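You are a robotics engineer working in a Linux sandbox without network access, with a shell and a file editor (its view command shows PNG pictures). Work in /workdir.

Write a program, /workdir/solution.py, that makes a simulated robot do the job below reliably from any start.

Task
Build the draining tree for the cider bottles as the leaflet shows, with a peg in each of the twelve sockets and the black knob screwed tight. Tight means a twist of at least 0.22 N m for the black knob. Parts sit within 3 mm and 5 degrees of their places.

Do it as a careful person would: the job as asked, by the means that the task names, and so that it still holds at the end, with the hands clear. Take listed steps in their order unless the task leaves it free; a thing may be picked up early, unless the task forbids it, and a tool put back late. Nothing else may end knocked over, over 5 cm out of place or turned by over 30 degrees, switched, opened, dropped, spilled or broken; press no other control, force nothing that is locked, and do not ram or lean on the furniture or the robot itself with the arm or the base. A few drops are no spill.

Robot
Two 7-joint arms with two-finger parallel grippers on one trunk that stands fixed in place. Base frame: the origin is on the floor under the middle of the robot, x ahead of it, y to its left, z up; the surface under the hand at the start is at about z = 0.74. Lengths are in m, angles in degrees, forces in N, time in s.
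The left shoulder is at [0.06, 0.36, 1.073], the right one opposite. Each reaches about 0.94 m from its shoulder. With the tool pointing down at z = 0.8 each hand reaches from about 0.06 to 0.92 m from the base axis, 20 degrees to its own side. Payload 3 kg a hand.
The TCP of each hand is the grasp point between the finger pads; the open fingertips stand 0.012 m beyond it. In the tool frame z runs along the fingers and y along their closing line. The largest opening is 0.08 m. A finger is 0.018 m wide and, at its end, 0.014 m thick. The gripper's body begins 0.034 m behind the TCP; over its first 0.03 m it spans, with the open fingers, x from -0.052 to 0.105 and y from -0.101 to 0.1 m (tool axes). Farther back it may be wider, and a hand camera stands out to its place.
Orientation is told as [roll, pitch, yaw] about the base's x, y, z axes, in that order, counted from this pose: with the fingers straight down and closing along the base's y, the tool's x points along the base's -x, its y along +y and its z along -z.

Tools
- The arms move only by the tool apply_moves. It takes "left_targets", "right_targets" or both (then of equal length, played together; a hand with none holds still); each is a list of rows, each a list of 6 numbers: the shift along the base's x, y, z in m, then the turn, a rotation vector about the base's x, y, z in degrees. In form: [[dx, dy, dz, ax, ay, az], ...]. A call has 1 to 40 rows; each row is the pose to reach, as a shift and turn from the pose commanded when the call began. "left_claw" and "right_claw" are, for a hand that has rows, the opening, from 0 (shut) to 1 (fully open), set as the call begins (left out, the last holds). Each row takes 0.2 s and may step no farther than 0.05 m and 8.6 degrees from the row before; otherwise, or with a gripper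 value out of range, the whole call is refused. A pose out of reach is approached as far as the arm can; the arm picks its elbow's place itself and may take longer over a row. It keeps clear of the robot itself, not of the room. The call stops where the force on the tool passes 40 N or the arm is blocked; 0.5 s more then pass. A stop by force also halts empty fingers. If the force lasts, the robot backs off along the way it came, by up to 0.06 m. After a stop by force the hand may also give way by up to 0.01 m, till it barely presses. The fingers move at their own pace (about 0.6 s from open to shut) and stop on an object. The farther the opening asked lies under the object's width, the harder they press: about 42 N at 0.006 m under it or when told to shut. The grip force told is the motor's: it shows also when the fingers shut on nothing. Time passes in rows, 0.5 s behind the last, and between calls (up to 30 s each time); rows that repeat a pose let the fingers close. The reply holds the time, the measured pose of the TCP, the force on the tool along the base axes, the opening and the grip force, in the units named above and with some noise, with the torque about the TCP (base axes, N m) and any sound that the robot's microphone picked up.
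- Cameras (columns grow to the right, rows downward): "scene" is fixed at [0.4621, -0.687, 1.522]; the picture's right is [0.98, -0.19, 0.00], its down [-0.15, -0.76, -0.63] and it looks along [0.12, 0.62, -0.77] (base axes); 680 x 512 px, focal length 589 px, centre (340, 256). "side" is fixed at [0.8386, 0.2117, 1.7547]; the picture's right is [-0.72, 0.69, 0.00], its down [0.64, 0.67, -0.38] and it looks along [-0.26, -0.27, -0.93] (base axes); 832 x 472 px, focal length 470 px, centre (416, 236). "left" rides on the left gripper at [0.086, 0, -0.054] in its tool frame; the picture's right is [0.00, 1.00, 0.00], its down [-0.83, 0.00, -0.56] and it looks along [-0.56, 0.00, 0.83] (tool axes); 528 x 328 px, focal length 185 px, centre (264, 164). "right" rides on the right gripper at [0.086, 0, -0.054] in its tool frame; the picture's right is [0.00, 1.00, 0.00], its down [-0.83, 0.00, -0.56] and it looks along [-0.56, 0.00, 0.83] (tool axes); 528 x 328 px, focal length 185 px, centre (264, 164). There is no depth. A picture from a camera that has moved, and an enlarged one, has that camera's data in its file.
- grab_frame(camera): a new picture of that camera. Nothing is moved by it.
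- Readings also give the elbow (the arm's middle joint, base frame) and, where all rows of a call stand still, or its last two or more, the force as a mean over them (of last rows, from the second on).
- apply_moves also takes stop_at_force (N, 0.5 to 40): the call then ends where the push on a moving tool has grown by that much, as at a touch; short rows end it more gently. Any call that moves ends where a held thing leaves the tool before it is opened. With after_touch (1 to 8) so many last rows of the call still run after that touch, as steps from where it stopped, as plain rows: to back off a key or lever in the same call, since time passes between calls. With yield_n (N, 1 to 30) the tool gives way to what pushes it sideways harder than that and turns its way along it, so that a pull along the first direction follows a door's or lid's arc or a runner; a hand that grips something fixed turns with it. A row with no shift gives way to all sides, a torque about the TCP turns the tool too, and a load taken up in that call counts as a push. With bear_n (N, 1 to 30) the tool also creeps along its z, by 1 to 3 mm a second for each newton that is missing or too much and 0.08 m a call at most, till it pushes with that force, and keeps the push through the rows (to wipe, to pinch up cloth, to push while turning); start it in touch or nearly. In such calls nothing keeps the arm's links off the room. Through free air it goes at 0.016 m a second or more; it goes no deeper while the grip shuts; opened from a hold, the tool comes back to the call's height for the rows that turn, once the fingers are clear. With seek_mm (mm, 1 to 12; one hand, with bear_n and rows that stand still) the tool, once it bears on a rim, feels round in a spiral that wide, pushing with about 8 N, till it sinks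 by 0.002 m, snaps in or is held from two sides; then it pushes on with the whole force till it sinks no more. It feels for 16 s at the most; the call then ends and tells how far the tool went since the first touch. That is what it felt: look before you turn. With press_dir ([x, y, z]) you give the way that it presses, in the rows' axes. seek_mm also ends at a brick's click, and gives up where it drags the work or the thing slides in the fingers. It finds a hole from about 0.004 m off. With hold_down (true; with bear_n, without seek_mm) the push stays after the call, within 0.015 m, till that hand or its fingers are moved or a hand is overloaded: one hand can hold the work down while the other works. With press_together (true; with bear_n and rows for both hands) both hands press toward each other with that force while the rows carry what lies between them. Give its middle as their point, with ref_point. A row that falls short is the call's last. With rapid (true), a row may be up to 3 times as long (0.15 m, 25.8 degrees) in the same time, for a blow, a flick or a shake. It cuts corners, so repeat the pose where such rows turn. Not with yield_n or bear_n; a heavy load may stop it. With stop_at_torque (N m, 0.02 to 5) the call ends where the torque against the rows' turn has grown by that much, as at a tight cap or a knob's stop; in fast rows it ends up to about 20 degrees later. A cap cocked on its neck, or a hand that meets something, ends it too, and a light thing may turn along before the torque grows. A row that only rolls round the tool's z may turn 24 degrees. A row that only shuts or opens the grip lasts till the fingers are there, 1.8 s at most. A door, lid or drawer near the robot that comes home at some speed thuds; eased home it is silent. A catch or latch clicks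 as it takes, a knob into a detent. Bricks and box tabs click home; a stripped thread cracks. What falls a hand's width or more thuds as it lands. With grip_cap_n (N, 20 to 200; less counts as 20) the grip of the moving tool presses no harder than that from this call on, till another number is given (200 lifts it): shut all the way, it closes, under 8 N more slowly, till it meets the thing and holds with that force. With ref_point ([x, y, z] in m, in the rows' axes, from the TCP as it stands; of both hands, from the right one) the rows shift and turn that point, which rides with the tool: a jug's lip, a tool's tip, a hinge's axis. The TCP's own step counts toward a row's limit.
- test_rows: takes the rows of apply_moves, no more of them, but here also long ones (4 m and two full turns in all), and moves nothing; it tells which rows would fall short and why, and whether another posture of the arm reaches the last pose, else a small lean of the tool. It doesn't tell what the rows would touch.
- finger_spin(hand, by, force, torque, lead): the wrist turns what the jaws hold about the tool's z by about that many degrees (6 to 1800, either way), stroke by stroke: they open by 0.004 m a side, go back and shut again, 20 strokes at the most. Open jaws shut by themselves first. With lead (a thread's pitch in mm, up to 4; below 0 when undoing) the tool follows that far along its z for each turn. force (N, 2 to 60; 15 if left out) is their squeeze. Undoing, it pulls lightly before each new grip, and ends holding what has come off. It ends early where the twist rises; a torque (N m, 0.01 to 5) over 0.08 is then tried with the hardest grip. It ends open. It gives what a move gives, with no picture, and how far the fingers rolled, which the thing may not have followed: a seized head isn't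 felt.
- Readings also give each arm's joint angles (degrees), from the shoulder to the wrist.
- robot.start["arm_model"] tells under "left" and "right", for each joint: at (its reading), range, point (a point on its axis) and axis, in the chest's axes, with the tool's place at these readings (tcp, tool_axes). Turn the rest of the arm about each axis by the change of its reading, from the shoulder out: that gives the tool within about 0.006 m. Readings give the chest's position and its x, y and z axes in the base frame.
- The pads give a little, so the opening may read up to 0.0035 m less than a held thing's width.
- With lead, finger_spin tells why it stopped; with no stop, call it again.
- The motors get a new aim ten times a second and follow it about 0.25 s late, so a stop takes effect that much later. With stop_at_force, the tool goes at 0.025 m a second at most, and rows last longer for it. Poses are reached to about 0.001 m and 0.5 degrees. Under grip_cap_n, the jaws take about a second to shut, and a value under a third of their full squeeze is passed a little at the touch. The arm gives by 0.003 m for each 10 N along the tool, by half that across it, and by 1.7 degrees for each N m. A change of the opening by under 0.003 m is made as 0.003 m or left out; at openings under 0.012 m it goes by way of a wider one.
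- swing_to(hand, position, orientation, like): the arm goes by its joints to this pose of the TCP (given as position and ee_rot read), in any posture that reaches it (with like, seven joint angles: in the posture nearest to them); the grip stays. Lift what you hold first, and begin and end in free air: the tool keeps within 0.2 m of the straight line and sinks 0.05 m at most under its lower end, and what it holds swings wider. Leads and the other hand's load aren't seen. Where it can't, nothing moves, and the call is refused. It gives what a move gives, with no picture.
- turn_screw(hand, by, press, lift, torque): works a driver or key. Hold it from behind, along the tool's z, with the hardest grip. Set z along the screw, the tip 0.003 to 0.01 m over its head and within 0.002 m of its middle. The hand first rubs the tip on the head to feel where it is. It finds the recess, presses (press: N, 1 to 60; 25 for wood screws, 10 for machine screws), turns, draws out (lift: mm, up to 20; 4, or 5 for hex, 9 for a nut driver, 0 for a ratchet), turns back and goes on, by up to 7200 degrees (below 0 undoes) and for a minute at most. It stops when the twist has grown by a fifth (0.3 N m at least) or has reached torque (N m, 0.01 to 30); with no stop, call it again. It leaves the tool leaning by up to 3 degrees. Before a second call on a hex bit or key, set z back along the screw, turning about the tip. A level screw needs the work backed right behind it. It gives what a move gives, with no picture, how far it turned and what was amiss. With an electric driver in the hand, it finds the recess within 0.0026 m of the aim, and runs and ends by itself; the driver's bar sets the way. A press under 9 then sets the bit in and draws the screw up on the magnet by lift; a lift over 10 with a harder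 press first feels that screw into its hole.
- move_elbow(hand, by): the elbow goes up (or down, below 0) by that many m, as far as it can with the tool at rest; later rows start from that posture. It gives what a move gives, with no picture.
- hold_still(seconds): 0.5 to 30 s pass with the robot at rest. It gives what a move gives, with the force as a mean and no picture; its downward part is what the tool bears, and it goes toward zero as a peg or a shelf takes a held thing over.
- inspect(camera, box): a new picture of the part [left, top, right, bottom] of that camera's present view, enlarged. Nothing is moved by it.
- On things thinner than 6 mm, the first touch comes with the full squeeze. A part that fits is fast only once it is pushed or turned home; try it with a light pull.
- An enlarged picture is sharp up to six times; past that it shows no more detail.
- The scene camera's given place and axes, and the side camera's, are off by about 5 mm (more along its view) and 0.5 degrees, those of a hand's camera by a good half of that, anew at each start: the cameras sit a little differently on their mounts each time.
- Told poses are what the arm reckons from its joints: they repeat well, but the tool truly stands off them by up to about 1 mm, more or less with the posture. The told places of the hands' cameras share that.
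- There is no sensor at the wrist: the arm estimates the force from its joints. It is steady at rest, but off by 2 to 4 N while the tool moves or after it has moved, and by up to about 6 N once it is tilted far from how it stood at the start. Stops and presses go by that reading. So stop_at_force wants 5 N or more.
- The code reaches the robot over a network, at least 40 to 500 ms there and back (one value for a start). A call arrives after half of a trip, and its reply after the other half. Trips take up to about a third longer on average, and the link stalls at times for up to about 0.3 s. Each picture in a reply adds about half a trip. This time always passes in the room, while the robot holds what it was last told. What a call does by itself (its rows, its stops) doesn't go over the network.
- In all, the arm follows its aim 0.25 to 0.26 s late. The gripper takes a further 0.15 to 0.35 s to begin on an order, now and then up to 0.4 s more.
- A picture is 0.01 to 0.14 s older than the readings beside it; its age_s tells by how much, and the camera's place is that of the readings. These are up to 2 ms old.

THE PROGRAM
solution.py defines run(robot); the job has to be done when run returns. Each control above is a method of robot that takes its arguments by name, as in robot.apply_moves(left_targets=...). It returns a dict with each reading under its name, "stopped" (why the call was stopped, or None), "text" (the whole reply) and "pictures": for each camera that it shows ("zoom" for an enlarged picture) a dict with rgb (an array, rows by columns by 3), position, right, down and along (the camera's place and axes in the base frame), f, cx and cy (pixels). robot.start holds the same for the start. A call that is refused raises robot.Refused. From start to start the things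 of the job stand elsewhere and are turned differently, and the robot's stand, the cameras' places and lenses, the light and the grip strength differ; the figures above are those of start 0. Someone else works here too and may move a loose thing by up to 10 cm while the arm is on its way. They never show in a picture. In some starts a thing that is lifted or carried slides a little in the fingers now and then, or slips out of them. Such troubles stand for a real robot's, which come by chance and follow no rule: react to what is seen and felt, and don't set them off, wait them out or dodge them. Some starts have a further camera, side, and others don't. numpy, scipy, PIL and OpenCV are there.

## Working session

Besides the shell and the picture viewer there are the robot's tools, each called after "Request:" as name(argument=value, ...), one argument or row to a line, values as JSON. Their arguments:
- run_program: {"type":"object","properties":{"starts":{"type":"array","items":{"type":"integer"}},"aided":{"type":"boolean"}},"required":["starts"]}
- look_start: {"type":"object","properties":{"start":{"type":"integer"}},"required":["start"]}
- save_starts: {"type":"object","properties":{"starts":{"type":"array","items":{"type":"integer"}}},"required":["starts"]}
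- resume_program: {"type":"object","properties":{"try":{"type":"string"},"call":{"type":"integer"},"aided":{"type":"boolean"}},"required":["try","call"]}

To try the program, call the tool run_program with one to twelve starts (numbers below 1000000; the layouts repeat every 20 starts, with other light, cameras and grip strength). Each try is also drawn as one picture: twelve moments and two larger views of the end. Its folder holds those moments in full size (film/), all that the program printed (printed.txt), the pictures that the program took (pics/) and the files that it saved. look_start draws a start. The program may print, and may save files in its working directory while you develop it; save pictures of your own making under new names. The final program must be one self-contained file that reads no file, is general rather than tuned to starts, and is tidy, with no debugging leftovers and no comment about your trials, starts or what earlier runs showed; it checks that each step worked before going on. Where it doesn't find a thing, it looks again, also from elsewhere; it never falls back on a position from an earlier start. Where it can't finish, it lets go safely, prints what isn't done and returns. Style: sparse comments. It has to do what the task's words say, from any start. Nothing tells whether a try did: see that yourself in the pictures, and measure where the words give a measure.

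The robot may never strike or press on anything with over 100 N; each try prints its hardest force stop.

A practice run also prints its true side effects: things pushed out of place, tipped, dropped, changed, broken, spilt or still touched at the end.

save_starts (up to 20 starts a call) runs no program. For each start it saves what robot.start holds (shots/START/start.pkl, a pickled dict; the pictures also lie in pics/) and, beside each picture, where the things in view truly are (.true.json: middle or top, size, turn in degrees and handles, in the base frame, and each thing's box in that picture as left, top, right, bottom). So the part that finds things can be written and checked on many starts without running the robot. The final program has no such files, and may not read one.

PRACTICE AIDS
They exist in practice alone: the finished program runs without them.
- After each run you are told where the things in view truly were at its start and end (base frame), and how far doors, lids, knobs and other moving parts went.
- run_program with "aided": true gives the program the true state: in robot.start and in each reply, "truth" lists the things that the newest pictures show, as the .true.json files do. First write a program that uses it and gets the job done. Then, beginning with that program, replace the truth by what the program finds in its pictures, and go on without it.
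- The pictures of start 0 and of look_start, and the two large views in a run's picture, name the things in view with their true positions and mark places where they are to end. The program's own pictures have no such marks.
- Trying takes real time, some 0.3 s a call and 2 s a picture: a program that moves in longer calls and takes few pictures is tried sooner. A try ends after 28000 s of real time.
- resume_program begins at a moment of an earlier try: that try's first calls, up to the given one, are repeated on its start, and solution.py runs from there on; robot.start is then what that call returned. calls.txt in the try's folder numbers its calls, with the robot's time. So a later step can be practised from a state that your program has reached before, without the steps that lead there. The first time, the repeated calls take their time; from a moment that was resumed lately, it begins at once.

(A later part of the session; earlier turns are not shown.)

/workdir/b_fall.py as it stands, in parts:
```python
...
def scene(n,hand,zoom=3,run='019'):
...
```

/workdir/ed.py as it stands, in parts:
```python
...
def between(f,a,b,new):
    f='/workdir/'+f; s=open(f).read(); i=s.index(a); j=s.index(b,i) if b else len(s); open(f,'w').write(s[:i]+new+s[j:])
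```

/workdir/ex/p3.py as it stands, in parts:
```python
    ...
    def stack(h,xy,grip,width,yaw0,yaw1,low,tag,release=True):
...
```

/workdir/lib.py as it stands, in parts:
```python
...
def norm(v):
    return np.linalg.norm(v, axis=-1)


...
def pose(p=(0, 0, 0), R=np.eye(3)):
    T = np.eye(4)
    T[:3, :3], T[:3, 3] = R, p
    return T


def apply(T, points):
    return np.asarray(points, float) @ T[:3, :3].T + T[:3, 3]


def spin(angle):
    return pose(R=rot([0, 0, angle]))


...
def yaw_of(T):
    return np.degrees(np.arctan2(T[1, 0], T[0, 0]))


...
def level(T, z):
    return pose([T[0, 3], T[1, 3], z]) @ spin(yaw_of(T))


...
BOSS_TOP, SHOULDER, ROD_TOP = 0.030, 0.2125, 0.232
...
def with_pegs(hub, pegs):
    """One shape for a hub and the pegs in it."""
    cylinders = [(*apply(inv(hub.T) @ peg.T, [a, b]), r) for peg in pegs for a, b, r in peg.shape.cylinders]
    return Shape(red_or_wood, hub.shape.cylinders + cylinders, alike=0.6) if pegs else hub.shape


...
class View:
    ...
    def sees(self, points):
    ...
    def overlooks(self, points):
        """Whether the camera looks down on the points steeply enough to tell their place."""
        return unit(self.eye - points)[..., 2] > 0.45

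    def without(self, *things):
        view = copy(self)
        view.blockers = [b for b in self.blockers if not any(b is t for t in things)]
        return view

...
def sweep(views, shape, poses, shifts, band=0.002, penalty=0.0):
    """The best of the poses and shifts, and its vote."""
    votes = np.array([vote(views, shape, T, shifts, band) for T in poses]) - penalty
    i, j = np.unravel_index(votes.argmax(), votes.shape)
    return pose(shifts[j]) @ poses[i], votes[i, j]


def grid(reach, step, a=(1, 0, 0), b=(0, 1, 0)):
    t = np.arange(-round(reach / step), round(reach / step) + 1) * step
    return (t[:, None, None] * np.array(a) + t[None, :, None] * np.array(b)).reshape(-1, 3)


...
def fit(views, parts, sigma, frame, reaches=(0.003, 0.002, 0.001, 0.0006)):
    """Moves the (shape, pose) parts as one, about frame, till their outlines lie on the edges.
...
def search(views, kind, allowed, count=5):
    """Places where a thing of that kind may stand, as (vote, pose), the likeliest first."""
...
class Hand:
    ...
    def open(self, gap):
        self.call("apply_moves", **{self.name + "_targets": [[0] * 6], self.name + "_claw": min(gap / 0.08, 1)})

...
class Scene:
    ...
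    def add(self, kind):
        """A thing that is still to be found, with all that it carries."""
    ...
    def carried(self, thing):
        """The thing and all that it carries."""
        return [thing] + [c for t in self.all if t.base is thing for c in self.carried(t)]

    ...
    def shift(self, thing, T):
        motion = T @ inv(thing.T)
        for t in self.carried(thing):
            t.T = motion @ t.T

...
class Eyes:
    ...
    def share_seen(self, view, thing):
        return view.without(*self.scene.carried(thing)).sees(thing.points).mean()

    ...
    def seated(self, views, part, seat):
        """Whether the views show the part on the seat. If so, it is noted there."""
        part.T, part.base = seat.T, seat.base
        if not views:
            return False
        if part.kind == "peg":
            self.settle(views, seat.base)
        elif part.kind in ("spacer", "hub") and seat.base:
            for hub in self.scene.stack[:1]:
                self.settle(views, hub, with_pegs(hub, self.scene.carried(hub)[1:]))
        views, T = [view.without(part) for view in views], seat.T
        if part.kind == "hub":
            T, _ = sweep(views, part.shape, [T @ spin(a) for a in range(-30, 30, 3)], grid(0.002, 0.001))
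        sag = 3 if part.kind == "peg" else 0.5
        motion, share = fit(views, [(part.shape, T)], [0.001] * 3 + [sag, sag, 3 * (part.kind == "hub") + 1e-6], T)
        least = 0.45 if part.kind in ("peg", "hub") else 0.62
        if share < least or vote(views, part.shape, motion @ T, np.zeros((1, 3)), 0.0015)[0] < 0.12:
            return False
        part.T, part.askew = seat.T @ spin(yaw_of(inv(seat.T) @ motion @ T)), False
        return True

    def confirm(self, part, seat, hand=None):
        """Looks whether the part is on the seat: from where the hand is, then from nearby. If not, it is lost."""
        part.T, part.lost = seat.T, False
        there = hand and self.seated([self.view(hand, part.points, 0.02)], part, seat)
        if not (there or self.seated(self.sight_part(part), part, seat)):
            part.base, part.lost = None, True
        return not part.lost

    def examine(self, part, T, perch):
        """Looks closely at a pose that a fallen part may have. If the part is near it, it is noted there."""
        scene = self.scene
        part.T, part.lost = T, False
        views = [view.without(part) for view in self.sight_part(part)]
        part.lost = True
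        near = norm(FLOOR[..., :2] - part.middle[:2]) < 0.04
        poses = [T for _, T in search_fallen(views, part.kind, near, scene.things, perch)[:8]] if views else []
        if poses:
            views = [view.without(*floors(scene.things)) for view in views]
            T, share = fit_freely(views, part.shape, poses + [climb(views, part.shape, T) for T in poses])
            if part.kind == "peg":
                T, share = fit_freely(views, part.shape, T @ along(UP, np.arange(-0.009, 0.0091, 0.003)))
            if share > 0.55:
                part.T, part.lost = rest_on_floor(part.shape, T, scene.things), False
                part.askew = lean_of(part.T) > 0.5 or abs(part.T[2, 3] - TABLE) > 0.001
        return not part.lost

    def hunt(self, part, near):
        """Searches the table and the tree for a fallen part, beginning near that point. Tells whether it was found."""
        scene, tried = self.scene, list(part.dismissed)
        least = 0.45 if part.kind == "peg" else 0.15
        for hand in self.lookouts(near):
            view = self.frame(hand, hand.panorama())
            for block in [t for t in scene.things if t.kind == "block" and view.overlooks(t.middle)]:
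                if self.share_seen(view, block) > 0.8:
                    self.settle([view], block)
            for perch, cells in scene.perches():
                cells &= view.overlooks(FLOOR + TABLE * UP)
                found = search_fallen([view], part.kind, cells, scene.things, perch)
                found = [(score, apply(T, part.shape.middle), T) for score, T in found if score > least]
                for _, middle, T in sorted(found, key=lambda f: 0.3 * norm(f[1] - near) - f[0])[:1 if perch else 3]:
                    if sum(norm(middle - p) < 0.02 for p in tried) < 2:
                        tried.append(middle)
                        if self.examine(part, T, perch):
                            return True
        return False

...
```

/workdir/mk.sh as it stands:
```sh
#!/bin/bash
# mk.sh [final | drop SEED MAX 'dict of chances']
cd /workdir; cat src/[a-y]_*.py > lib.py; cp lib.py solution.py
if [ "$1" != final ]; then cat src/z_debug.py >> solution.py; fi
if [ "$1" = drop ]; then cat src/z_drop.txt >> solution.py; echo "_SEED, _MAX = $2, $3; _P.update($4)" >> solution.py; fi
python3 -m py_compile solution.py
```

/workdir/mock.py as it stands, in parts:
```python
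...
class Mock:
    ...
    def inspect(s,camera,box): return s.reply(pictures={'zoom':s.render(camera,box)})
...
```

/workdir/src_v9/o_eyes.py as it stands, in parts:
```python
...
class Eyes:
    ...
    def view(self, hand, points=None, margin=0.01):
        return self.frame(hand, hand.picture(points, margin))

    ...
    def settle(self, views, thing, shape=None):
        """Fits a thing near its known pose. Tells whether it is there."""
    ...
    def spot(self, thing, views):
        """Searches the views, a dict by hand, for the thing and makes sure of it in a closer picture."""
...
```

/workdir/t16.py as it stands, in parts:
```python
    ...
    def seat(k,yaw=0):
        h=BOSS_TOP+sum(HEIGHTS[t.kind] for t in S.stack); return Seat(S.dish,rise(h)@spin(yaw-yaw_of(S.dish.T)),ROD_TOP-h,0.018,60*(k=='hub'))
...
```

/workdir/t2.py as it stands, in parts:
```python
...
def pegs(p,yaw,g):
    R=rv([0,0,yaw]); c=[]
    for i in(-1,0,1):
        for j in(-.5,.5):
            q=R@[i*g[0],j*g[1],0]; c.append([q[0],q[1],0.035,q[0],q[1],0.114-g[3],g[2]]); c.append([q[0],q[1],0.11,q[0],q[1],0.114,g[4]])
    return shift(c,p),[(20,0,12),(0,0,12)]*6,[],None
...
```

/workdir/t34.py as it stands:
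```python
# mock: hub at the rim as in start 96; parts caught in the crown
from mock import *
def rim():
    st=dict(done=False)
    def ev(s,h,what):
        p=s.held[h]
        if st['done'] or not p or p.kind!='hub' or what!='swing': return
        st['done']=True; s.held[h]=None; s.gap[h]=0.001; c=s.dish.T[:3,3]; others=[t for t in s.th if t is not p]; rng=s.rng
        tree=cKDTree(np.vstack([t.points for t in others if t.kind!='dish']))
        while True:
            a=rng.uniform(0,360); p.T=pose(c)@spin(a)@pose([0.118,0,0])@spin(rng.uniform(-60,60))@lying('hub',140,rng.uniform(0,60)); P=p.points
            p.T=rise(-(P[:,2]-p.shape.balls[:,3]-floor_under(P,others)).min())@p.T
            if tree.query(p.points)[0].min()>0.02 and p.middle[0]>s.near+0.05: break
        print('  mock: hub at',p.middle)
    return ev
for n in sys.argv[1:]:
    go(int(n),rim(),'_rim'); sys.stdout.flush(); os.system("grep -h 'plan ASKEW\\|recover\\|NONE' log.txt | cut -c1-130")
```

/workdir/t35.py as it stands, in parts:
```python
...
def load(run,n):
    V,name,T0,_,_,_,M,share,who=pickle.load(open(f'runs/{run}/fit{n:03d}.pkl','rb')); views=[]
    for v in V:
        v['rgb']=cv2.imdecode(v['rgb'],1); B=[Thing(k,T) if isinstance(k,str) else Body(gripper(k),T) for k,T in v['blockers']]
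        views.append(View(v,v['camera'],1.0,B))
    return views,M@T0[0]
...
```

```bash
cd /workdir && export OMP_NUM_THREADS=1 OPENBLAS_NUM_THREADS=1 && cat ed.py && cat > e6.py <<'E'
from ed import *
f='src/o_eyes.py'
between(f,'    def settle(self, views, thing, shape=None):','    def spot(self, thing, views):','''    def settle(self, views, thing, shape=None):
        """Fits a thing near its known pose; a hub may also have been turned. Tells whether it is there."""
        views, shape = [view.without(*self.scene.carried(thing)) for view in views], shape or thing.shape
        yaws = {"hub": range(-3, 4, 3), "block": range(-4, 5, 2)}.get(thing.kind, [0])
        shifts, fits = grid(0.008, 0.0015), []
        for turn in (0, -9, 9, -18, 18, -27, 27) if thing.kind == "hub" else [0]:
            T, _ = sweep(views, shape, [thing.T @ spin(turn + a) for a in yaws], shifts, penalty=5 * norm(shifts))
            motion, share = fit(views, [(shape, T)], [0.003, 0.003, 1e-6, 0.2, 0.2, 5 if len(yaws) > 1 else 1e-6], T)
            fits.append((share - 0.04 * bool(turn), motion @ T))
            if share > 0.8:
                break
        share, T = max(fits, key=lambda f: f[0])
        if share > 0.45:
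            self.scene.shift(thing, level(T, thing.T[2, 3]))
        return share > 0.45

    def follow_lower_hub(self, views):
        """Fits it anew where the views show enough of it and its pegs, as a knock may have turned it on the rod."""
        for hub, *pegs in map(self.scene.carried, self.scene.stack[:1]):
            points = np.vstack([t.points for t in (hub, *pegs)])
            clear = [view for view in views if view.without(hub, *pegs).sees(points).mean() > 0.2]
            self.settle(clear, hub, with_pegs(hub, pegs))

''')
E
python3 - <<'E'
import inspect,ed
print(inspect.getsource(ed.between))
E
```

```text
def sub(f,a,b,n=1):
    f='/workdir/'+f; s=open(f).read(); assert s.count(a)>=1,(f,a); open(f,'w').write(s.replace(a,b) if n==0 else s.replace(a,b,n))
def between(f,a,b,new):
    f='/workdir/'+f; s=open(f).read(); i=s.index(a); j=s.index(b,i) if b else len(s); open(f,'w').write(s[:i]+new+s[j:])
def between(f,a,b,new):
    f='/workdir/'+f; s=open(f).read(); i=s.index(a); j=s.index(b,i) if b else len(s); open(f,'w').write(s[:i]+new+s[j:])
```

```bash
cd /workdir && export OMP_NUM_THREADS=1 OPENBLAS_NUM_THREADS=1 && cat >> e6.py <<'E'
sub(f,'''            self.settle(views, seat.base)
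        elif part.kind in ("spacer", "hub") and seat.base:
            for hub in self.scene.stack[:1]:
                self.settle(views, hub, with_pegs(hub, self.scene.carried(hub)[1:]))
''','''            self.settle([view for view in views if self.share_seen(view, seat.base) > 0.3], seat.base)
        elif part.kind in ("spacer", "hub") and seat.base:
            self.follow_lower_hub(views)
''')
sub(f,'''        there = hand and self.seated([self.view(hand, part.points, 0.02)], part, seat)
''','''        view = hand and self.view(hand, part.points, 0.02)
        there = view and self.share_seen(view, part) > 0.55 and self.seated([view], part, seat)
''')
sub(f,'''        scene, tried = self.scene, list(part.dismissed)
''','''        scene = self.scene
        tried = part.dismissed + 2 * [t.middle for t in scene.things if t.kind == part.kind == "hub"]
''')
sub(f,'''                    self.settle([view], block)
            for perch''','''                    self.settle([view], block)
            self.follow_lower_hub([view] if view.overlooks(scene.rod_top) else [])
            for perch''')
E
python3 e6.py && awk 'length>120' src/[a-y]_*.py; cat src/[a-y]_*.py > lib.py; cat > t42.py <<'E'
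import sys,re,glob,pickle,time
from lib import *
from t35 import load
class A: hands=[]
for d in sorted(sum((glob.glob(g) for g in sys.argv[1:]),[])):
    L=open(d+'/log.txt').read(); seen=set()
    for m in re.finditer(r'\[(\d+)\|\d+\] +fit#(\d+) panorama (\w+)',L):
        if m[1] in seen: continue
        seen.add(m[1])
        V,_=load(d[5:],int(m[2])); v=V[0]; things=[b for b in v.blockers if isinstance(b,Thing)]
        hubs=[t for t in things if t.kind=='hub' and abs(t.T[2,3]-0.77)<0.001]
        if not hubs: continue
        hub=hubs[0]; sc=Scene(); sc.all=things; sc.stack=[hub]
        for t in things:
            if t.kind=='peg' and norm((t.T-hub.T)[:3,3])<0.03: t.base=hub
        rod=[t for t in things if t.kind=='rod'][0]
        if not v.overlooks(apply(rod.T,[0,0,ROD_TOP])): print(d[5:],m[2],'not overlooked'); continue
        T0=hub.T; e=Eyes(A,sc); t=time.process_time(); R=[]
        s=e.settle
        e.settle=lambda views,*a:R.append((len(views),s(views,*a)))
        e.follow_lower_hub([v]); D=inv(T0)@hub.T
        nxt=re.search(r'settle hub\+? share ([\d.]+).* at\[ *[\d.]+ +[-\d.]+ +770\. *\].*dyaw ([-\d.]+)',L[m.end():])
        print(d[5:],m[2],m[3],'pegs',len(sc.carried(hub))-1,R,f'shift {norm(D[:3,3])*1000:.1f} turn {yaw_of(D):.1f} cpu {time.process_time()-t:.1f}',nxt and nxt.groups())
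E
python3 t42.py 'runs/039_*' > m0.out & python3 t42.py 'runs/041_*' > m1.out; wait; cat m0.out m1.out
```

```text
039_start1 61 spacer pegs 6 [(1, np.True_)] shift 0.6 turn 0.3 cpu 0.2 ('0.00', '-0.6')
039_start1 67 spacer pegs 6 [(1, np.True_)] shift 1.5 turn 0.7 cpu 0.9 ('0.00', '-0.6')
039_start11 61 spacer pegs 6 [(1, np.True_)] shift 0.8 turn -0.9 cpu 0.8 ('0.79', '-0.4')
039_start11 73 spacer pegs 5 [(1, np.True_)] shift 2.8 turn 0.2 cpu 0.9 ('0.41', '-0.1')
039_start11 79 spacer pegs 5 [(1, np.True_)] shift 1.4 turn -0.2 cpu 0.7 ('0.41', '-0.1')
039_start14 64 hub pegs 6 [(1, np.True_)] shift 1.4 turn -7.7 cpu 0.7 ('0.19', '-11.9')
039_start14 68 hub pegs 6 [(1, np.True_)] shift 1.4 turn -7.7 cpu 0.7 ('0.19', '-11.9')
039_start2 62 hub pegs 6 [(1, np.True_)] shift 3.8 turn 0.6 cpu 1.0 ('0.00', '-13.5')
039_start2 70 hub pegs 6 [(1, np.True_)] shift 2.4 turn 5.8 cpu 0.7 ('0.00', '-13.5')
039_start2 73 hub pegs 6 [(1, np.True_)] shift 2.4 turn 5.8 cpu 0.7 ('0.00', '-13.5')
039_start2 79 hub pegs 6 [(1, np.True_)] shift 1.2 turn 1.5 cpu 0.7 ('0.00', '-13.5')
039_start4 59 spacer pegs 6 [(1, np.True_)] shift 1.6 turn 1.0 cpu 0.7 ('0.89', '-0.5')
039_start4 60 spacer pegs 6 [(1, np.True_)] shift 1.6 turn 1.0 cpu 0.7 ('0.89', '-0.5')
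039_start4 71 spacer pegs 5 [(1, np.True_)] shift 1.0 turn -0.7 cpu 0.6 ('0.83', '0.0')
039_start4 83 spacer pegs 4 [(1, np.True_)] shift 0.5 turn 0.4 cpu 0.6 ('0.73', '1.5')
039_start7 64 hub pegs 6 [(1, np.True_)] shift 0.3 turn 0.7 cpu 0.8 ('0.78', '-0.1')
039_start7 65 hub pegs 6 [(1, np.True_)] shift 0.3 turn 0.7 cpu 0.8 ('0.78', '-0.1')
039_start7 69 hub pegs 6 [(1, np.True_)] shift 0.8 turn 5.4 cpu 0.8 ('0.78', '-0.1')
039_start7 71 hub pegs 6 [(1, np.True_)] shift 0.8 turn 5.4 cpu 0.7 ('0.78', '-0.1')
039_start7 75 hub pegs 6 [(1, np.True_)] shift 4.7 turn 4.1 cpu 0.7 ('0.78', '-0.1')
039_start7 77 hub pegs 6 [(1, np.True_)] shift 4.7 turn 4.1 cpu 0.8 ('0.78', '-0.1')
039_start7 81 hub pegs 6 [(1, np.True_)] shift 0.7 turn 4.7 cpu 0.7 ('0.78', '-0.1')
039_start7 85 hub pegs 6 [(1, np.True_)] shift 3.2 turn 5.6 cpu 0.8 ('0.78', '-0.1')
039_start7 88 hub pegs 6 [(1, np.True_)] shift 3.2 turn 5.6 cpu 0.9 ('0.78', '-0.1')
039_start7 90 hub pegs 6 [(1, np.True_)] shift 1.1 turn 3.6 cpu 0.7 ('0.78', '-0.1')
039_start7 91 hub pegs 6 [(1, np.True_)] shift 1.1 turn 3.6 cpu 0.7 ('0.78', '-0.1')
039_start7 93 hub pegs 6 [(1, np.True_)] shift 4.4 turn 4.1 cpu 0.7 ('0.78', '-0.1')
039_start7 96 hub pegs 6 [(1, np.True_)] shift 4.4 turn 4.1 cpu 0.7 ('0.78', '-0.1')
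039_start7 99 hub pegs 6 [(1, np.True_)] shift 2.3 turn 5.1 cpu 0.8 ('0.78', '-0.1')
039_start7 101 hub pegs 6 [(1, np.True_)] shift 2.3 turn 5.1 cpu 0.8 ('0.78', '-0.1')
039_start7 104 hub pegs 6 [(1, np.True_)] shift 3.8 turn 4.2 cpu 0.8 ('0.78', '-0.1')
039_start7 105 hub pegs 6 [(1, np.True_)] shift 3.8 turn 4.2 cpu 0.7 ('0.78', '-0.1')
039_start7 108 hub pegs 6 [(1, np.True_)] shift 2.1 turn 4.8 cpu 0.7 ('0.78', '-0.1')
039_start7 111 hub pegs 6 [(1, np.True_)] shift 2.1 turn 4.8 cpu 0.7 ('0.78', '-0.1')
039_start7 115 hub pegs 6 [(1, np.True_)] shift 2.2 turn 3.9 cpu 0.7 ('0.78', '-0.1')
039_start7 117 hub pegs 6 [(1, np.True_)] shift 2.2 turn 3.9 cpu 0.7 ('0.78', '-0.1')
039_start9 57 spacer pegs 6 [(1, np.True_)] shift 1.3 turn 0.4 cpu 0.7 ('0.45', '0.4')
039_start9 65 spacer pegs 6 [(1, np.True_)] shift 1.3 turn -1.8 cpu 0.1 ('0.45', '0.4')
039_start96 61 spacer pegs 6 [(1, np.True_)] shift 0.5 turn 6.4 cpu 0.1 ('0.82', '0.2')
039_start96 84 spacer pegs 3 [(1, np.True_)] shift 0.7 turn -0.4 cpu 0.1 ('0.87', '-0.3')
039_start96 89 spacer pegs 3 [(1, np.True_)] shift 1.0 turn -0.3 cpu 0.7 ('0.87', '-0.3')
039_start96 94 spacer pegs 3 [(1, np.True_)] shift 1.0 turn 2.4 cpu 0.6 ('0.87', '-0.3')
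039_start96 99 spacer pegs 3 [(1, np.True_)] shift 0.7 turn 0.0 cpu 0.6 ('0.87', '-0.3')
039_start96 104 spacer pegs 3 [(1, np.True_)] shift 1.9 turn 0.5 cpu 0.6 ('0.87', '-0.3')
039_start96 109 spacer pegs 3 [(1, np.True_)] shift 1.1 turn 0.1 cpu 0.1 ('0.87', '-0.3')
039_start96 113 not overlooked
041_start0 40 peg pegs 2 [(1, np.True_)] shift 0.9 turn -0.3 cpu 0.1 ('0.64', '-10.9')
041_start0 82 spacer pegs 6 [(1, np.True_)] shift 1.9 turn 0.1 cpu 0.7 ('0.70', '-2.0')
041_start10 59 spacer pegs 6 [(1, np.True_)] shift 0.9 turn 0.0 cpu 0.1 ('0.73', '-0.2')
041_start13 64 hub pegs 6 [(1, np.True_)] shift 1.0 turn 0.1 cpu 0.7 ('0.00', '-12.4')
041_start16 71 washer pegs 6 [(1, np.True_)] shift 1.8 turn -0.0 cpu 0.7 None
041_start16 76 washer pegs 6 [(1, np.True_)] shift 1.5 turn -0.3 cpu 0.1 None
041_start17 69 washer pegs 6 [(1, np.True_)] shift 1.4 turn 0.5 cpu 0.7 None
041_start19 91 hub pegs 6 [(1, np.True_)] shift 4.2 turn 0.0 cpu 0.8 ('0.58', '0.8')
041_start19 128 peg pegs 6 [(1, np.True_)] shift 2.4 turn -0.5 cpu 0.9 None
041_start19 135 peg pegs 6 [(1, np.True_)] shift 3.4 turn -0.2 cpu 0.8 None
041_start19 139 peg pegs 6 [(1, np.True_)] shift 1.9 turn -0.5 cpu 0.8 None
041_start19 145 peg pegs 6 [(1, np.True_)] shift 2.9 turn -0.2 cpu 0.8 None
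041_start3 66 hub pegs 6 [(1, np.True_)] shift 1.1 turn 1.5 cpu 0.1 ('0.00', '-13.3')
041_start5 59 spacer pegs 6 [(1, np.True_)] shift 0.3 turn -0.1 cpu 0.6 ('0.40', '-6.8')
```

```bash
cd /workdir && export OMP_NUM_THREADS=1 OPENBLAS_NUM_THREADS=1 && python3 - <<'E'
from ed import *
f='src/o_eyes.py'
between(f,'    def follow_lower_hub(self, views):','    def spot(self, thing, views):','''    def follow_lower_hub(self, views):
        """Finds how far a knock has turned it on the rod, where the views show enough of it and its pegs."""
        for hub, *pegs in map(self.scene.carried, self.scene.stack[:1]):
            points, centre = np.vstack([t.points for t in (hub, *pegs)]), hub.T[:3, 3]
            clear = [view for view in views if view.without(hub, *pegs).sees(points).mean() > 0.2]
            self.settle(clear, hub, with_pegs(hub, pegs))
            self.scene.shift(hub, pose(centre, hub.T[:3, :3]))

''')
E
awk 'length>120' src/[a-y]_*.py; ./mk.sh; (time python3 mock.py 0 > m0.out 2>&1 & python3 t34.py 1 > m1.out 2>&1; wait); tail -5 m0.out | cut -c1-200; tail -5 m1.out | cut -c1-200
```

```text
0  hub spacer hub washer knob pegs [6, 6] stagger 0.0 t=565 [565|336] real 90 cpu 87
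  mock: hub at [ 0.6 -0.   0.8]
the hub has slipped out of the fingers; trying again
1 _rim hub spacer hub washer knob pegs [6, 6] stagger -0.0 t=613 [613|378] real 142 cpu 141
[54|60] recover hub found L140 at[562.3 -49.3 781.5] cpu 41.2
[54|60] plan ASKEW hub to dish right cost 9.14 tilt 105 lean 36 h 32 w 52 at[544.5 -37.6 806.8] q[  17.   51.    5.   70.   15.   
real	1m30.452s
user	1m25.971s
sys	0m1.365s
```

```bash
cd /workdir && cat src/z_drop.txt; tail -3 runs/039_start14/solution.py 2>/dev/null; ls runs/039_start14 | grep -v fit | head; cp -r src src_v10
```

```text
# ---- injected drops (practice only)
_DROP = dict(armed=None, count=0, carry=None, rng=None)
_P = dict(hub=0.4, spacer=0.5, washer=0.4, knob=0.6, peg=0.2)
_swing = Hand.swing
def _dswing(self, goal):
    D = _DROP
    if D['rng'] is None: D['rng'] = np.random.default_rng(int(abs(self.robot.start['left_position'][0] * 1e4) + self.lens['rgb'].sum()) + _SEED)
    part, rng = self.held, D['rng']
    if part and not hasattr(part, 'rolled'):
        part.rolled = 1; D['armed'] = part if rng.random() < _P[part.kind] and D['count'] < _MAX else None
    line = joint_line(self.q, goal); P = self.chain.forward(line)[0]
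    if part and D['armed'] is part and (norm((P[-1] - P[0])[:3, 3]) > 0.12 or rng.random() < 0.4):
        D['armed'] = None; D['count'] += 1
        k = int(rng.uniform(0.1, 0.97) * len(line))
        if k > 1: _swing(self, line[k])
        rest = self.chain.forward(np.linspace(line[k], goal, 200))[0]; T = self.T; rows = []; last = T
        for Q in rest:
            if norm((Q - last)[:3, 3]) > 0.04 or norm(rotvec(Q[:3, :3] @ last[:3, :3].T)) > 7 or Q is rest[-1]:
                rows.append([*(Q[:3, 3] - T[:3, 3]).tolist(), *rotvec(Q[:3, :3] @ T[:3, :3].T).tolist()]); last = Q
        self.robot.apply_moves(**{self.name + '_targets': rows[:4] or [[0] * 6], self.name + '_claw': (min(self.gap + 0.03, 0.08)) / 0.08})
        _log(f"DROP {part.kind} at {T[:3, 3] * 1000} lean {lean_of(T @ self.hold):.0f}")
        self.call('apply_moves', **{self.name + '_targets': [[0] * 6], self.name + '_claw': 0.001})
    return _swing(self, goal)
Hand.swing = _dswing
_AT = dict(kind=None, nth=0, done=False)
_bring = Job.bring
def _dbring(self, hand, seats):
    r = _bring(self, hand, seats); part, S = hand.held, self.scene
    if _AT['kind'] is None:
        rng = np.random.default_rng(int(abs(hand.robot.start['left_position'][0] * 1e4) + hand.lens['rgb'].sum()) + _SEED)
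        _AT['kind'], _AT['nth'] = _OVER[rng.integers(len(_OVER))]; _AT['rng'] = rng
    if not _AT['done'] and part.kind == _AT['kind'] and seats[0].base and sum(t.kind == part.kind for t in S.carried(S.dish)) >= _AT['nth']:
        _AT['done'] = True; a = _AT['rng'].uniform(0, 6.3)
        if part.kind != 'peg': hand.move(pose(_AT['rng'].uniform(*_RAD) * np.array([np.cos(a), np.sin(a), 0])) @ hand.T)
        else: hand.move(pose(np.cross(UP, r[0].T[:3, 2]) * 0.035 * np.sign(a - 3)) @ hand.T)
        hand.robot.apply_moves(**{hand.name + '_targets': [[0] * 6] * 4, hand.name + '_claw': min(hand.gap + 0.03, 0.08) / 0.08})
        _log(f"DROP {part.kind} over the dish at {hand.T[:3, 3] * 1000}")
        hand.call('apply_moves', **{hand.name + '_targets': [[0] * 6], hand.name + '_claw': 0.001})
    return r
Job.bring = _dbring
_OVER = [('', 0)]
_RAD = (0.04, 0.04)
_OVER = [('', 0)]
_SEED, _MAX = 5, 0; _P.update({})
_OVER = [('spacer',0),('hub',1)]
calls.txt
film
film.png
log.txt
pics
plan222.pkl
printed.txt
solution.py
```

```bash
cd /workdir && ./mk.sh drop 5 0 '{}' && echo "_OVER = [('hub',1)]; _RAD = (0.04, 0.11)" >> solution.py && tail -2 solution.py
```

```text
_SEED, _MAX = 5, 0; _P.update({})
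_OVER = [('hub',1)]; _RAD = (0.04, 0.11)
```

Request:
run_program(
  starts=[3,13,14,7,2,19,8,6],
  aided=true,
)

```text
start 3: the program ran to its end; ended at 1381 s after 563 calls; force stops 0; side effects: none; picture: runs/042_start3/film.png
truly, at the start (base frame, m): enamel drip dish middle [0.562, 0.131, 0.856], turned -10.0 degrees; six-socket hub middle [0.542, 0.391, 0.773], turned 77.0 degrees; tree peg middle [0.304, 0.397, 0.799], turned -75.0 degrees; tree peg middle [0.316, 0.351, 0.799], turned -75.0 degrees; tree peg middle [0.329, 0.304, 0.799], turned -75.0 degrees; tree peg middle [0.351, 0.409, 0.799], turned -75.0 degrees; tree peg middle [0.363, 0.363, 0.799], turned -75.0 degrees; tree peg middle [0.375, 0.317, 0.799], turned -75.0 degrees; six-socket hub middle [0.543, -0.308, 0.773], turned -115.0 degrees; tree peg middle [0.406, -0.045, 0.799], turned -125.0 degrees; tree peg middle [0.378, -0.084, 0.799], turned -125.0 degrees; tree peg middle [0.35, -0.123, 0.799], turned -125.0 degrees; tree peg middle [0.445, -0.072, 0.799], turned -125.0 degrees; tree peg middle [0.417, -0.111, 0.799], turned -125.0 degrees; tree peg middle [0.389, -0.151, 0.799], turned -125.0 degrees; blue spacer middle [0.694, 0.308, 0.762], turned 50.0 degrees
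truly, at the end (base frame, m): enamel drip dish middle [0.563, 0.131, 0.856], turned -10.0 degrees; six-socket hub middle [0.563, 0.131, 0.803], turned 45.0 degrees; tree peg middle [0.304, 0.397, 0.799], turned -75.0 degrees; tree peg middle [0.316, 0.351, 0.799], turned -75.0 degrees; tree peg middle [0.329, 0.304, 0.799], turned -75.0 degrees; tree peg middle [0.576, 0.081, 0.825], turned -94.0 degrees; tree peg middle [0.599, 0.169, 0.824], turned 56.0 degrees; tree peg middle [0.511, 0.144, 0.823], turned -64.0 degrees; six-socket hub middle [0.532, 0.157, 0.829], turned 23.0 degrees; tree peg middle [0.441, -0.069, 0.799], turned 54.0 degrees; tree peg middle [0.495, 0.165, 0.763], turned -140.0 degrees; tree peg middle [0.613, 0.118, 0.825], turned -129.0 degrees; tree peg middle [0.376, -0.085, 0.799], turned -84.0 degrees; tree peg middle [0.372, 0.013, 0.745], turned 54.0 degrees; tree peg middle [0.403, -0.041, 0.799], turned -135.0 degrees; blue spacer middle [0.562, 0.131, 0.859], turned 79.0 degrees
the hub has slipped out of the fingers; trying again
the fingers met something on their way to the peg; trying again
the fingers met something on their way to the peg; trying again
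no hand can take a hub; trying again
no hand can take a hub; trying again
no hand can take a hub; trying again
the hub isn't where it was; trying again
Stopped: no hub could be put in. Not done: the upper hub, the washer, the knob, the upper pegs. 6 of the 12 pegs are in.

start 13: the program ran to its end; ended at 1028 s after 423 calls; force stops 0; side effects: none; picture: runs/042_start13/film.png
truly, at the start (base frame, m): enamel drip dish middle [0.49, 0.119, 0.856], turned -84.0 degrees; six-socket hub middle [0.601, 0.361, 0.773], turned -170.0 degrees; tree peg middle [0.416, 0.472, 0.799], turned -59.0 degrees; tree peg middle [0.441, 0.431, 0.799], turned -59.0 degrees; tree peg middle [0.466, 0.39, 0.799], turned -59.0 degrees; tree peg middle [0.458, 0.497, 0.799], turned -59.0 degrees; tree peg middle [0.482, 0.456, 0.799], turned -59.0 degrees; tree peg middle [0.507, 0.414, 0.799], turned -59.0 degrees; six-socket hub middle [0.329, -0.066, 0.773], turned 179.0 degrees; tree peg middle [0.433, -0.077, 0.799], turned -99.0 degrees; tree peg middle [0.426, -0.125, 0.799], turned -99.0 degrees; tree peg middle [0.419, -0.172, 0.799], turned -99.0 degrees; tree peg middle [0.481, -0.085, 0.799], turned -99.0 degrees; tree peg middle [0.473, -0.132, 0.799], turned -99.0 degrees; tree peg middle [0.466, -0.18, 0.799], turned -99.0 degrees; blue spacer middle [0.619, 0.453, 0.762], turned -31.0 degrees
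truly, at the end (base frame, m): enamel drip dish middle [0.49, 0.119, 0.856], turned -84.0 degrees; six-socket hub middle [0.49, 0.12, 0.803], turned -147.0 degrees; tree peg middle [0.438, 0.115, 0.935], turned -110.0 degrees; tree peg middle [0.461, 0.163, 0.935], turned -95.0 degrees; tree peg middle [0.542, 0.122, 0.935], turned -99.0 degrees; tree peg middle [0.446, 0.091, 0.824], turned -133.0 degrees; tree peg middle [0.487, 0.172, 0.824], turned -45.0 degrees; tree peg middle [0.537, 0.096, 0.824], turned -47.0 degrees; six-socket hub middle [0.49, 0.119, 0.914], turned -56.0 degrees; tree peg middle [0.519, 0.075, 0.935], turned -147.0 degrees; tree peg middle [0.513, 0.166, 0.935], turned -53.0 degrees; tree peg middle [0.467, 0.072, 0.935], turned -136.0 degrees; tree peg middle [0.492, 0.067, 0.824], turned -99.0 degrees; tree peg middle [0.443, 0.143, 0.824], turned 16.0 degrees; tree peg middle [0.534, 0.148, 0.824], turned -55.0 degrees; blue spacer middle [0.49, 0.12, 0.858], turned -97.0 degrees
the hub has slipped out of the fingers; trying again

start 14: the program ran to its end; ended at 838 s after 391 calls; force stops 0; side effects: none; picture: runs/042_start14/film.png
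truly, at the start (base frame, m): enamel drip dish middle [0.562, 0.185, 0.856], turned -92.0 degrees; six-socket hub middle [0.758, 0.161, 0.773], turned 48.0 degrees; tree peg middle [0.541, 0.431, 0.799], turned -51.0 degrees; tree peg middle [0.571, 0.393, 0.799], turned -51.0 degrees; tree peg middle [0.601, 0.356, 0.799], turned -51.0 degrees; tree peg middle [0.579, 0.461, 0.799], turned -51.0 degrees; tree peg middle [0.609, 0.423, 0.799], turned -51.0 degrees; tree peg middle [0.639, 0.385, 0.799], turned -51.0 degrees; six-socket hub middle [0.747, -0.03, 0.773], turned -112.0 degrees; tree peg middle [0.499, -0.007, 0.799], turned -111.0 degrees; tree peg middle [0.481, -0.052, 0.799], turned -111.0 degrees; tree peg middle [0.464, -0.097, 0.799], turned -111.0 degrees; tree peg middle [0.543, -0.024, 0.799], turned -111.0 degrees; tree peg middle [0.526, -0.069, 0.799], turned -111.0 degrees; tree peg middle [0.509, -0.114, 0.799], turned -111.0 degrees; blue spacer middle [0.733, 0.553, 0.762], turned 51.0 degrees
truly, at the end (base frame, m): enamel drip dish middle [0.562, 0.185, 0.856], turned -92.0 degrees; six-socket hub middle [0.562, 0.185, 0.803], turned 29.0 degrees; tree peg middle [0.615, 0.183, 0.935], turned -129.0 degrees; tree peg middle [0.51, 0.187, 0.935], turned -120.0 degrees; tree peg middle [0.563, 0.238, 0.824], turned -49.0 degrees; tree peg middle [0.587, 0.139, 0.935], turned -73.0 degrees; tree peg middle [0.607, 0.158, 0.824], turned -70.0 degrees; tree peg middle [0.516, 0.16, 0.824], turned 166.0 degrees; six-socket hub middle [0.562, 0.185, 0.914], turned -122.0 degrees; tree peg middle [0.59, 0.23, 0.935], turned -20.0 degrees; tree peg middle [0.534, 0.141, 0.935], turned -135.0 degrees; tree peg middle [0.538, 0.231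, 0.935], turned 19.0 degrees; tree peg middle [0.608, 0.211, 0.824], turned -84.0 degrees; tree peg middle [0.517, 0.212, 0.824], turned -19.0 degrees; tree peg middle [0.562, 0.133, 0.824], turned -140.0 degrees; blue spacer middle [0.562, 0.186, 0.858], turned 53.0 degrees
the hub has slipped out of the fingers; trying again

start 7: the program ran to its end; ended at 1350 s after 625 calls; force stops 0; side effects: none; picture: runs/042_start7/film.png
truly, at the start (base frame, m): enamel drip dish middle [0.536, -0.038, 0.856], turned -68.0 degrees; six-socket hub middle [0.328, 0.173, 0.773], turned 84.0 degrees; tree peg middle [0.41, 0.255, 0.799], turned -90.0 degrees; tree peg middle [0.411, 0.207, 0.799], turned -90.0 degrees; tree peg middle [0.411, 0.159, 0.799], turned -90.0 degrees; tree peg middle [0.458, 0.255, 0.799], turned -90.0 degrees; tree peg middle [0.459, 0.207, 0.799], turned -90.0 degrees; tree peg middle [0.459, 0.159, 0.799], turned -90.0 degrees; six-socket hub middle [0.559, -0.302, 0.773], turned 51.0 degrees; tree peg middle [0.391, -0.227, 0.799], turned -84.0 degrees; tree peg middle [0.396, -0.275, 0.799], turned -84.0 degrees; tree peg middle [0.402, -0.322, 0.799], turned -84.0 degrees; tree peg middle [0.439, -0.222, 0.799], turned -84.0 degrees; tree peg middle [0.444, -0.269, 0.799], turned -84.0 degrees; tree peg middle [0.449, -0.317, 0.799], turned -84.0 degrees; blue spacer middle [0.647, 0.153, 0.762], turned 173.0 degrees
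truly, at the end (base frame, m): enamel drip dish middle [0.536, -0.038, 0.856], turned -68.0 degrees; six-socket hub middle [0.565, -0.069, 0.835], turned -59.0 degrees; tree peg middle [0.513, 0.009, 0.825], turned -60.0 degrees; tree peg middle [0.409, 0.204, 0.799], turned -82.0 degrees; tree peg middle [0.578, 0.285, 0.745], turned -30.0 degrees; tree peg middle [0.458, 0.16, 0.799], turned -100.0 degrees; tree peg middle [0.442, -0.219, 0.799], turned -63.0 degrees; tree peg middle [0.458, 0.207, 0.799], turned -158.0 degrees; six-socket hub middle [0.536, -0.037, 0.803], turned -3.0 degrees; tree peg middle [0.391, -0.225, 0.799], turned -162.0 degrees; tree peg middle [0.565, 0.007, 0.824], turned -15.0 degrees; tree peg middle [0.402, -0.321, 0.799], turned -84.0 degrees; tree peg middle [0.559, -0.085, 0.823], turned -76.0 degrees; tree peg middle [0.459, 0.256, 0.799], turned 94.0 degrees; tree peg middle [0.519, 0.045, 0.764], turned 39.0 degrees; blue spacer middle [0.536, -0.038, 0.859], turned 84.0 degrees
the hub has slipped out of the fingers; trying again
the fingers met something on their way to the hub; trying again
no hand can take a hub; trying again
no hand can take a hub; trying again
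no hand can take a hub; trying again
the peg has slipped out of the fingers; trying again
the peg doesn't go in; trying again
the peg doesn't go in; trying again
the peg doesn't go in; trying again
CRASH

start 2: the program ran to its end; ended at 1114 s after 541 calls; force stops 0; side effects: none; picture: runs/042_start2/film.png
truly, at the start (base frame, m): enamel drip dish middle [0.685, -0.008, 0.856], turned 98.0 degrees; six-socket hub middle [0.828, 0.21, 0.773], turned -9.0 degrees; tree peg middle [0.629, 0.326, 0.799], turned -64.0 degrees; tree peg middle [0.65, 0.283, 0.799], turned -64.0 degrees; tree peg middle [0.671, 0.24, 0.799], turned -64.0 degrees; tree peg middle [0.672, 0.347, 0.799], turned -64.0 degrees; tree peg middle [0.693, 0.304, 0.799], turned -64.0 degrees; tree peg middle [0.714, 0.261, 0.799], turned -64.0 degrees; six-socket hub middle [0.721, -0.198, 0.773], turned 98.0 degrees; tree peg middle [0.497, -0.197, 0.799], turned -112.0 degrees; tree peg middle [0.479, -0.241, 0.799], turned -112.0 degrees; tree peg middle [0.461, -0.286, 0.799], turned -112.0 degrees; tree peg middle [0.542, -0.215, 0.799], turned -112.0 degrees; tree peg middle [0.523, -0.259, 0.799], turned -112.0 degrees; tree peg middle [0.505, -0.304, 0.799], turned -112.0 degrees; blue spacer middle [0.641, 0.152, 0.762], turned -111.0 degrees
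truly, at the end (base frame, m): enamel drip dish middle [0.685, -0.008, 0.856], turned 98.0 degrees; six-socket hub middle [0.685, -0.008, 0.914], turned 55.0 degrees; tree peg middle [0.691, 0.044, 0.824], turned -3.0 degrees; tree peg middle [0.715, 0.035, 0.935], turned -13.0 degrees; tree peg middle [0.737, -0.013, 0.935], turned -95.0 degrees; tree peg middle [0.663, 0.039, 0.935], turned 1.0 degrees; tree peg middle [0.633, -0.004, 0.935], turned -108.0 degrees; tree peg middle [0.655, -0.051, 0.935], turned -87.0 degrees; six-socket hub middle [0.686, -0.008, 0.803], turned 85.0 degrees; tree peg middle [0.733, 0.014, 0.824], turned -135.0 degrees; tree peg middle [0.638, -0.03, 0.824], turned -88.0 degrees; tree peg middle [0.707, -0.056, 0.935], turned -103.0 degrees; tree peg middle [0.643, 0.022, 0.824], turned -38.0 degrees; tree peg middle [0.681, -0.06, 0.824], turned -128.0 degrees; tree peg middle [0.728, -0.038, 0.824], turned 165.0 degrees; blue spacer middle [0.685, -0.007, 0.858], turned -100.0 degrees
the hub has slipped out of the fingers; trying again
the hub doesn't go in; trying again

start 19: the program ran to its end; ended at 1228 s after 637 calls; force stops 0; side effects: none; picture: runs/042_start19/film.png
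truly, at the start (base frame, m): enamel drip dish middle [0.473, 0.097, 0.856], turned -106.0 degrees; six-socket hub middle [0.636, 0.324, 0.773], turned 134.0 degrees; tree peg middle [0.422, 0.422, 0.799], turned -104.0 degrees; tree peg middle [0.411, 0.376, 0.799], turned -104.0 degrees; tree peg middle [0.399, 0.329, 0.799], turned -104.0 degrees; tree peg middle [0.469, 0.411, 0.799], turned -104.0 degrees; tree peg middle [0.457, 0.364, 0.799], turned -104.0 degrees; tree peg middle [0.446, 0.318, 0.799], turned -104.0 degrees; six-socket hub middle [0.576, -0.121, 0.773], turned -103.0 degrees; tree peg middle [0.351, -0.117, 0.799], turned -115.0 degrees; tree peg middle [0.331, -0.161, 0.799], turned -115.0 degrees; tree peg middle [0.31, -0.204, 0.799], turned -115.0 degrees; tree peg middle [0.395, -0.137, 0.799], turned -115.0 degrees; tree peg middle [0.374, -0.181, 0.799], turned -115.0 degrees; tree peg middle [0.354, -0.224, 0.799], turned -115.0 degrees; blue spacer middle [0.667, 0.485, 0.762], turned 110.0 degrees
truly, at the end (base frame, m): enamel drip dish middle [0.473, 0.097, 0.856], turned -106.0 degrees; six-socket hub middle [0.473, 0.098, 0.803], turned 98.0 degrees; tree peg middle [0.422, 0.423, 0.799], turned -103.0 degrees; tree peg middle [0.411, 0.376, 0.799], turned -103.0 degrees; tree peg middle [0.4, 0.329, 0.799], turned -103.0 degrees; tree peg middle [0.514, 0.13, 0.824], turned -52.0 degrees; tree peg middle [0.433, 0.064, 0.824], turned 147.0 degrees; tree peg middle [0.424, 0.117, 0.824], turned -9.0 degrees; six-socket hub middle [0.207, -0.061, 0.079], turned -171.0 degrees; tree peg middle [0.351, -0.117, 0.799], turned -115.0 degrees; tree peg middle [0.331, -0.161, 0.799], turned -115.0 degrees; tree peg middle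 [0.31, -0.204, 0.799], turned -115.0 degrees; tree peg middle [0.521, 0.079, 0.824], turned -21.0 degrees; tree peg middle [0.481, 0.046, 0.824], turned -133.0 degrees; tree peg middle [0.465, 0.149, 0.824], turned 47.0 degrees; blue spacer middle [0.473, 0.097, 0.858], turned 50.0 degrees
the hub has slipped out of the fingers; trying again
Stopped: no hub could be put in. Not done: the upper hub, the washer, the knob, the upper pegs. 6 of the 12 pegs are in.

start 8: the program ran to its end; ended at 990 s after 410 calls; force stops 0; side effects: none; picture: runs/042_start8/film.png
truly, at the start (base frame, m): enamel drip dish middle [0.54, 0.088, 0.856], turned -96.0 degrees; six-socket hub middle [0.735, 0.121, 0.773], turned -39.0 degrees; tree peg middle [0.42, 0.402, 0.799], turned -57.0 degrees; tree peg middle [0.447, 0.362, 0.799], turned -57.0 degrees; tree peg middle [0.473, 0.322, 0.799], turned -57.0 degrees; tree peg middle [0.461, 0.428, 0.799], turned -57.0 degrees; tree peg middle [0.487, 0.388, 0.799], turned -57.0 degrees; tree peg middle [0.513, 0.348, 0.799], turned -57.0 degrees; six-socket hub middle [0.662, -0.162, 0.773], turned 65.0 degrees; tree peg middle [0.466, -0.115, 0.799], turned -58.0 degrees; tree peg middle [0.492, -0.155, 0.799], turned -58.0 degrees; tree peg middle [0.517, -0.196, 0.799], turned -58.0 degrees; tree peg middle [0.507, -0.089, 0.799], turned -58.0 degrees; tree peg middle [0.533, -0.13, 0.799], turned -58.0 degrees; tree peg middle [0.558, -0.171, 0.799], turned -58.0 degrees; blue spacer middle [0.591, 0.297, 0.762], turned 45.0 degrees
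truly, at the end (base frame, m): enamel drip dish middle [0.54, 0.088, 0.856], turned -96.0 degrees; six-socket hub middle [0.54, 0.087, 0.803], turned -85.0 degrees; tree peg middle [0.488, 0.084, 0.935], turned -86.0 degrees; tree peg middle [0.511, 0.131, 0.935], turned -22.0 degrees; tree peg middle [0.593, 0.091, 0.935], turned -48.0 degrees; tree peg middle [0.518, 0.04, 0.935], turned -136.0 degrees; tree peg middle [0.544, 0.035, 0.824], turned -65.0 degrees; tree peg middle [0.587, 0.065, 0.824], turned -13.0 degrees; six-socket hub middle [0.54, 0.087, 0.914], turned -176.0 degrees; tree peg middle [0.563, 0.135, 0.935], turned 19.0 degrees; tree peg middle [0.492, 0.11, 0.824], turned 47.0 degrees; tree peg middle [0.535, 0.14, 0.824], turned 113.0 degrees; tree peg middle [0.57, 0.044, 0.935], turned -39.0 degrees; tree peg middle [0.497, 0.057, 0.824], turned -146.0 degrees; tree peg middle [0.583, 0.117, 0.824], turned 24.0 degrees; blue spacer middle [0.54, 0.088, 0.858], turned 28.0 degrees
the hub has slipped out of the fingers; trying again

start 6: the program ran to its end; ended at 853 s after 399 calls; force stops 0; side effects: none; picture: runs/042_start6/film.png
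truly, at the start (base frame, m): enamel drip dish middle [0.401, 0.078, 0.856], turned -91.0 degrees; six-socket hub middle [0.55, 0.385, 0.773], turned 43.0 degrees; tree peg middle [0.393, 0.433, 0.799], turned -101.0 degrees; tree peg middle [0.384, 0.386, 0.799], turned -101.0 degrees; tree peg middle [0.374, 0.338, 0.799], turned -101.0 degrees; tree peg middle [0.44, 0.423, 0.799], turned -101.0 degrees; tree peg middle [0.431, 0.376, 0.799], turned -101.0 degrees; tree peg middle [0.421, 0.329, 0.799], turned -101.0 degrees; six-socket hub middle [0.608, -0.001, 0.773], turned -71.0 degrees; tree peg middle [0.358, -0.095, 0.799], turned -93.0 degrees; tree peg middle [0.356, -0.143, 0.799], turned -93.0 degrees; tree peg middle [0.353, -0.191, 0.799], turned -93.0 degrees; tree peg middle [0.406, -0.097, 0.799], turned -93.0 degrees; tree peg middle [0.404, -0.145, 0.799], turned -93.0 degrees; tree peg middle [0.401, -0.193, 0.799], turned -93.0 degrees; blue spacer middle [0.374, 0.233, 0.762], turned -134.0 degrees
truly, at the end (base frame, m): enamel drip dish middle [0.401, 0.078, 0.856], turned -91.0 degrees; six-socket hub middle [0.401, 0.078, 0.914], turned 122.0 degrees; tree peg middle [0.376, 0.032, 0.935], turned -162.0 degrees; tree peg middle [0.374, 0.123, 0.935], turned -109.0 degrees; tree peg middle [0.349, 0.077, 0.935], turned -149.0 degrees; tree peg middle [0.426, 0.124, 0.935], turned -137.0 degrees; tree peg middle [0.356, 0.05, 0.824], turned -17.0 degrees; tree peg middle [0.445, 0.105, 0.824], turned -139.0 degrees; six-socket hub middle [0.4, 0.078, 0.803], turned -29.0 degrees; tree peg middle [0.402, 0.025, 0.824], turned 158.0 degrees; tree peg middle [0.454, 0.079, 0.935], turned -17.0 degrees; tree peg middle [0.429, 0.033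, 0.935], turned -101.0 degrees; tree peg middle [0.447, 0.053, 0.824], turned -142.0 degrees; tree peg middle [0.399, 0.13, 0.824], turned 25.0 degrees; tree peg middle [0.354, 0.103, 0.824], turned -142.0 degrees; blue spacer middle [0.401, 0.078, 0.858], turned -178.0 degrees
the hub has slipped out of the fingers; trying again
```

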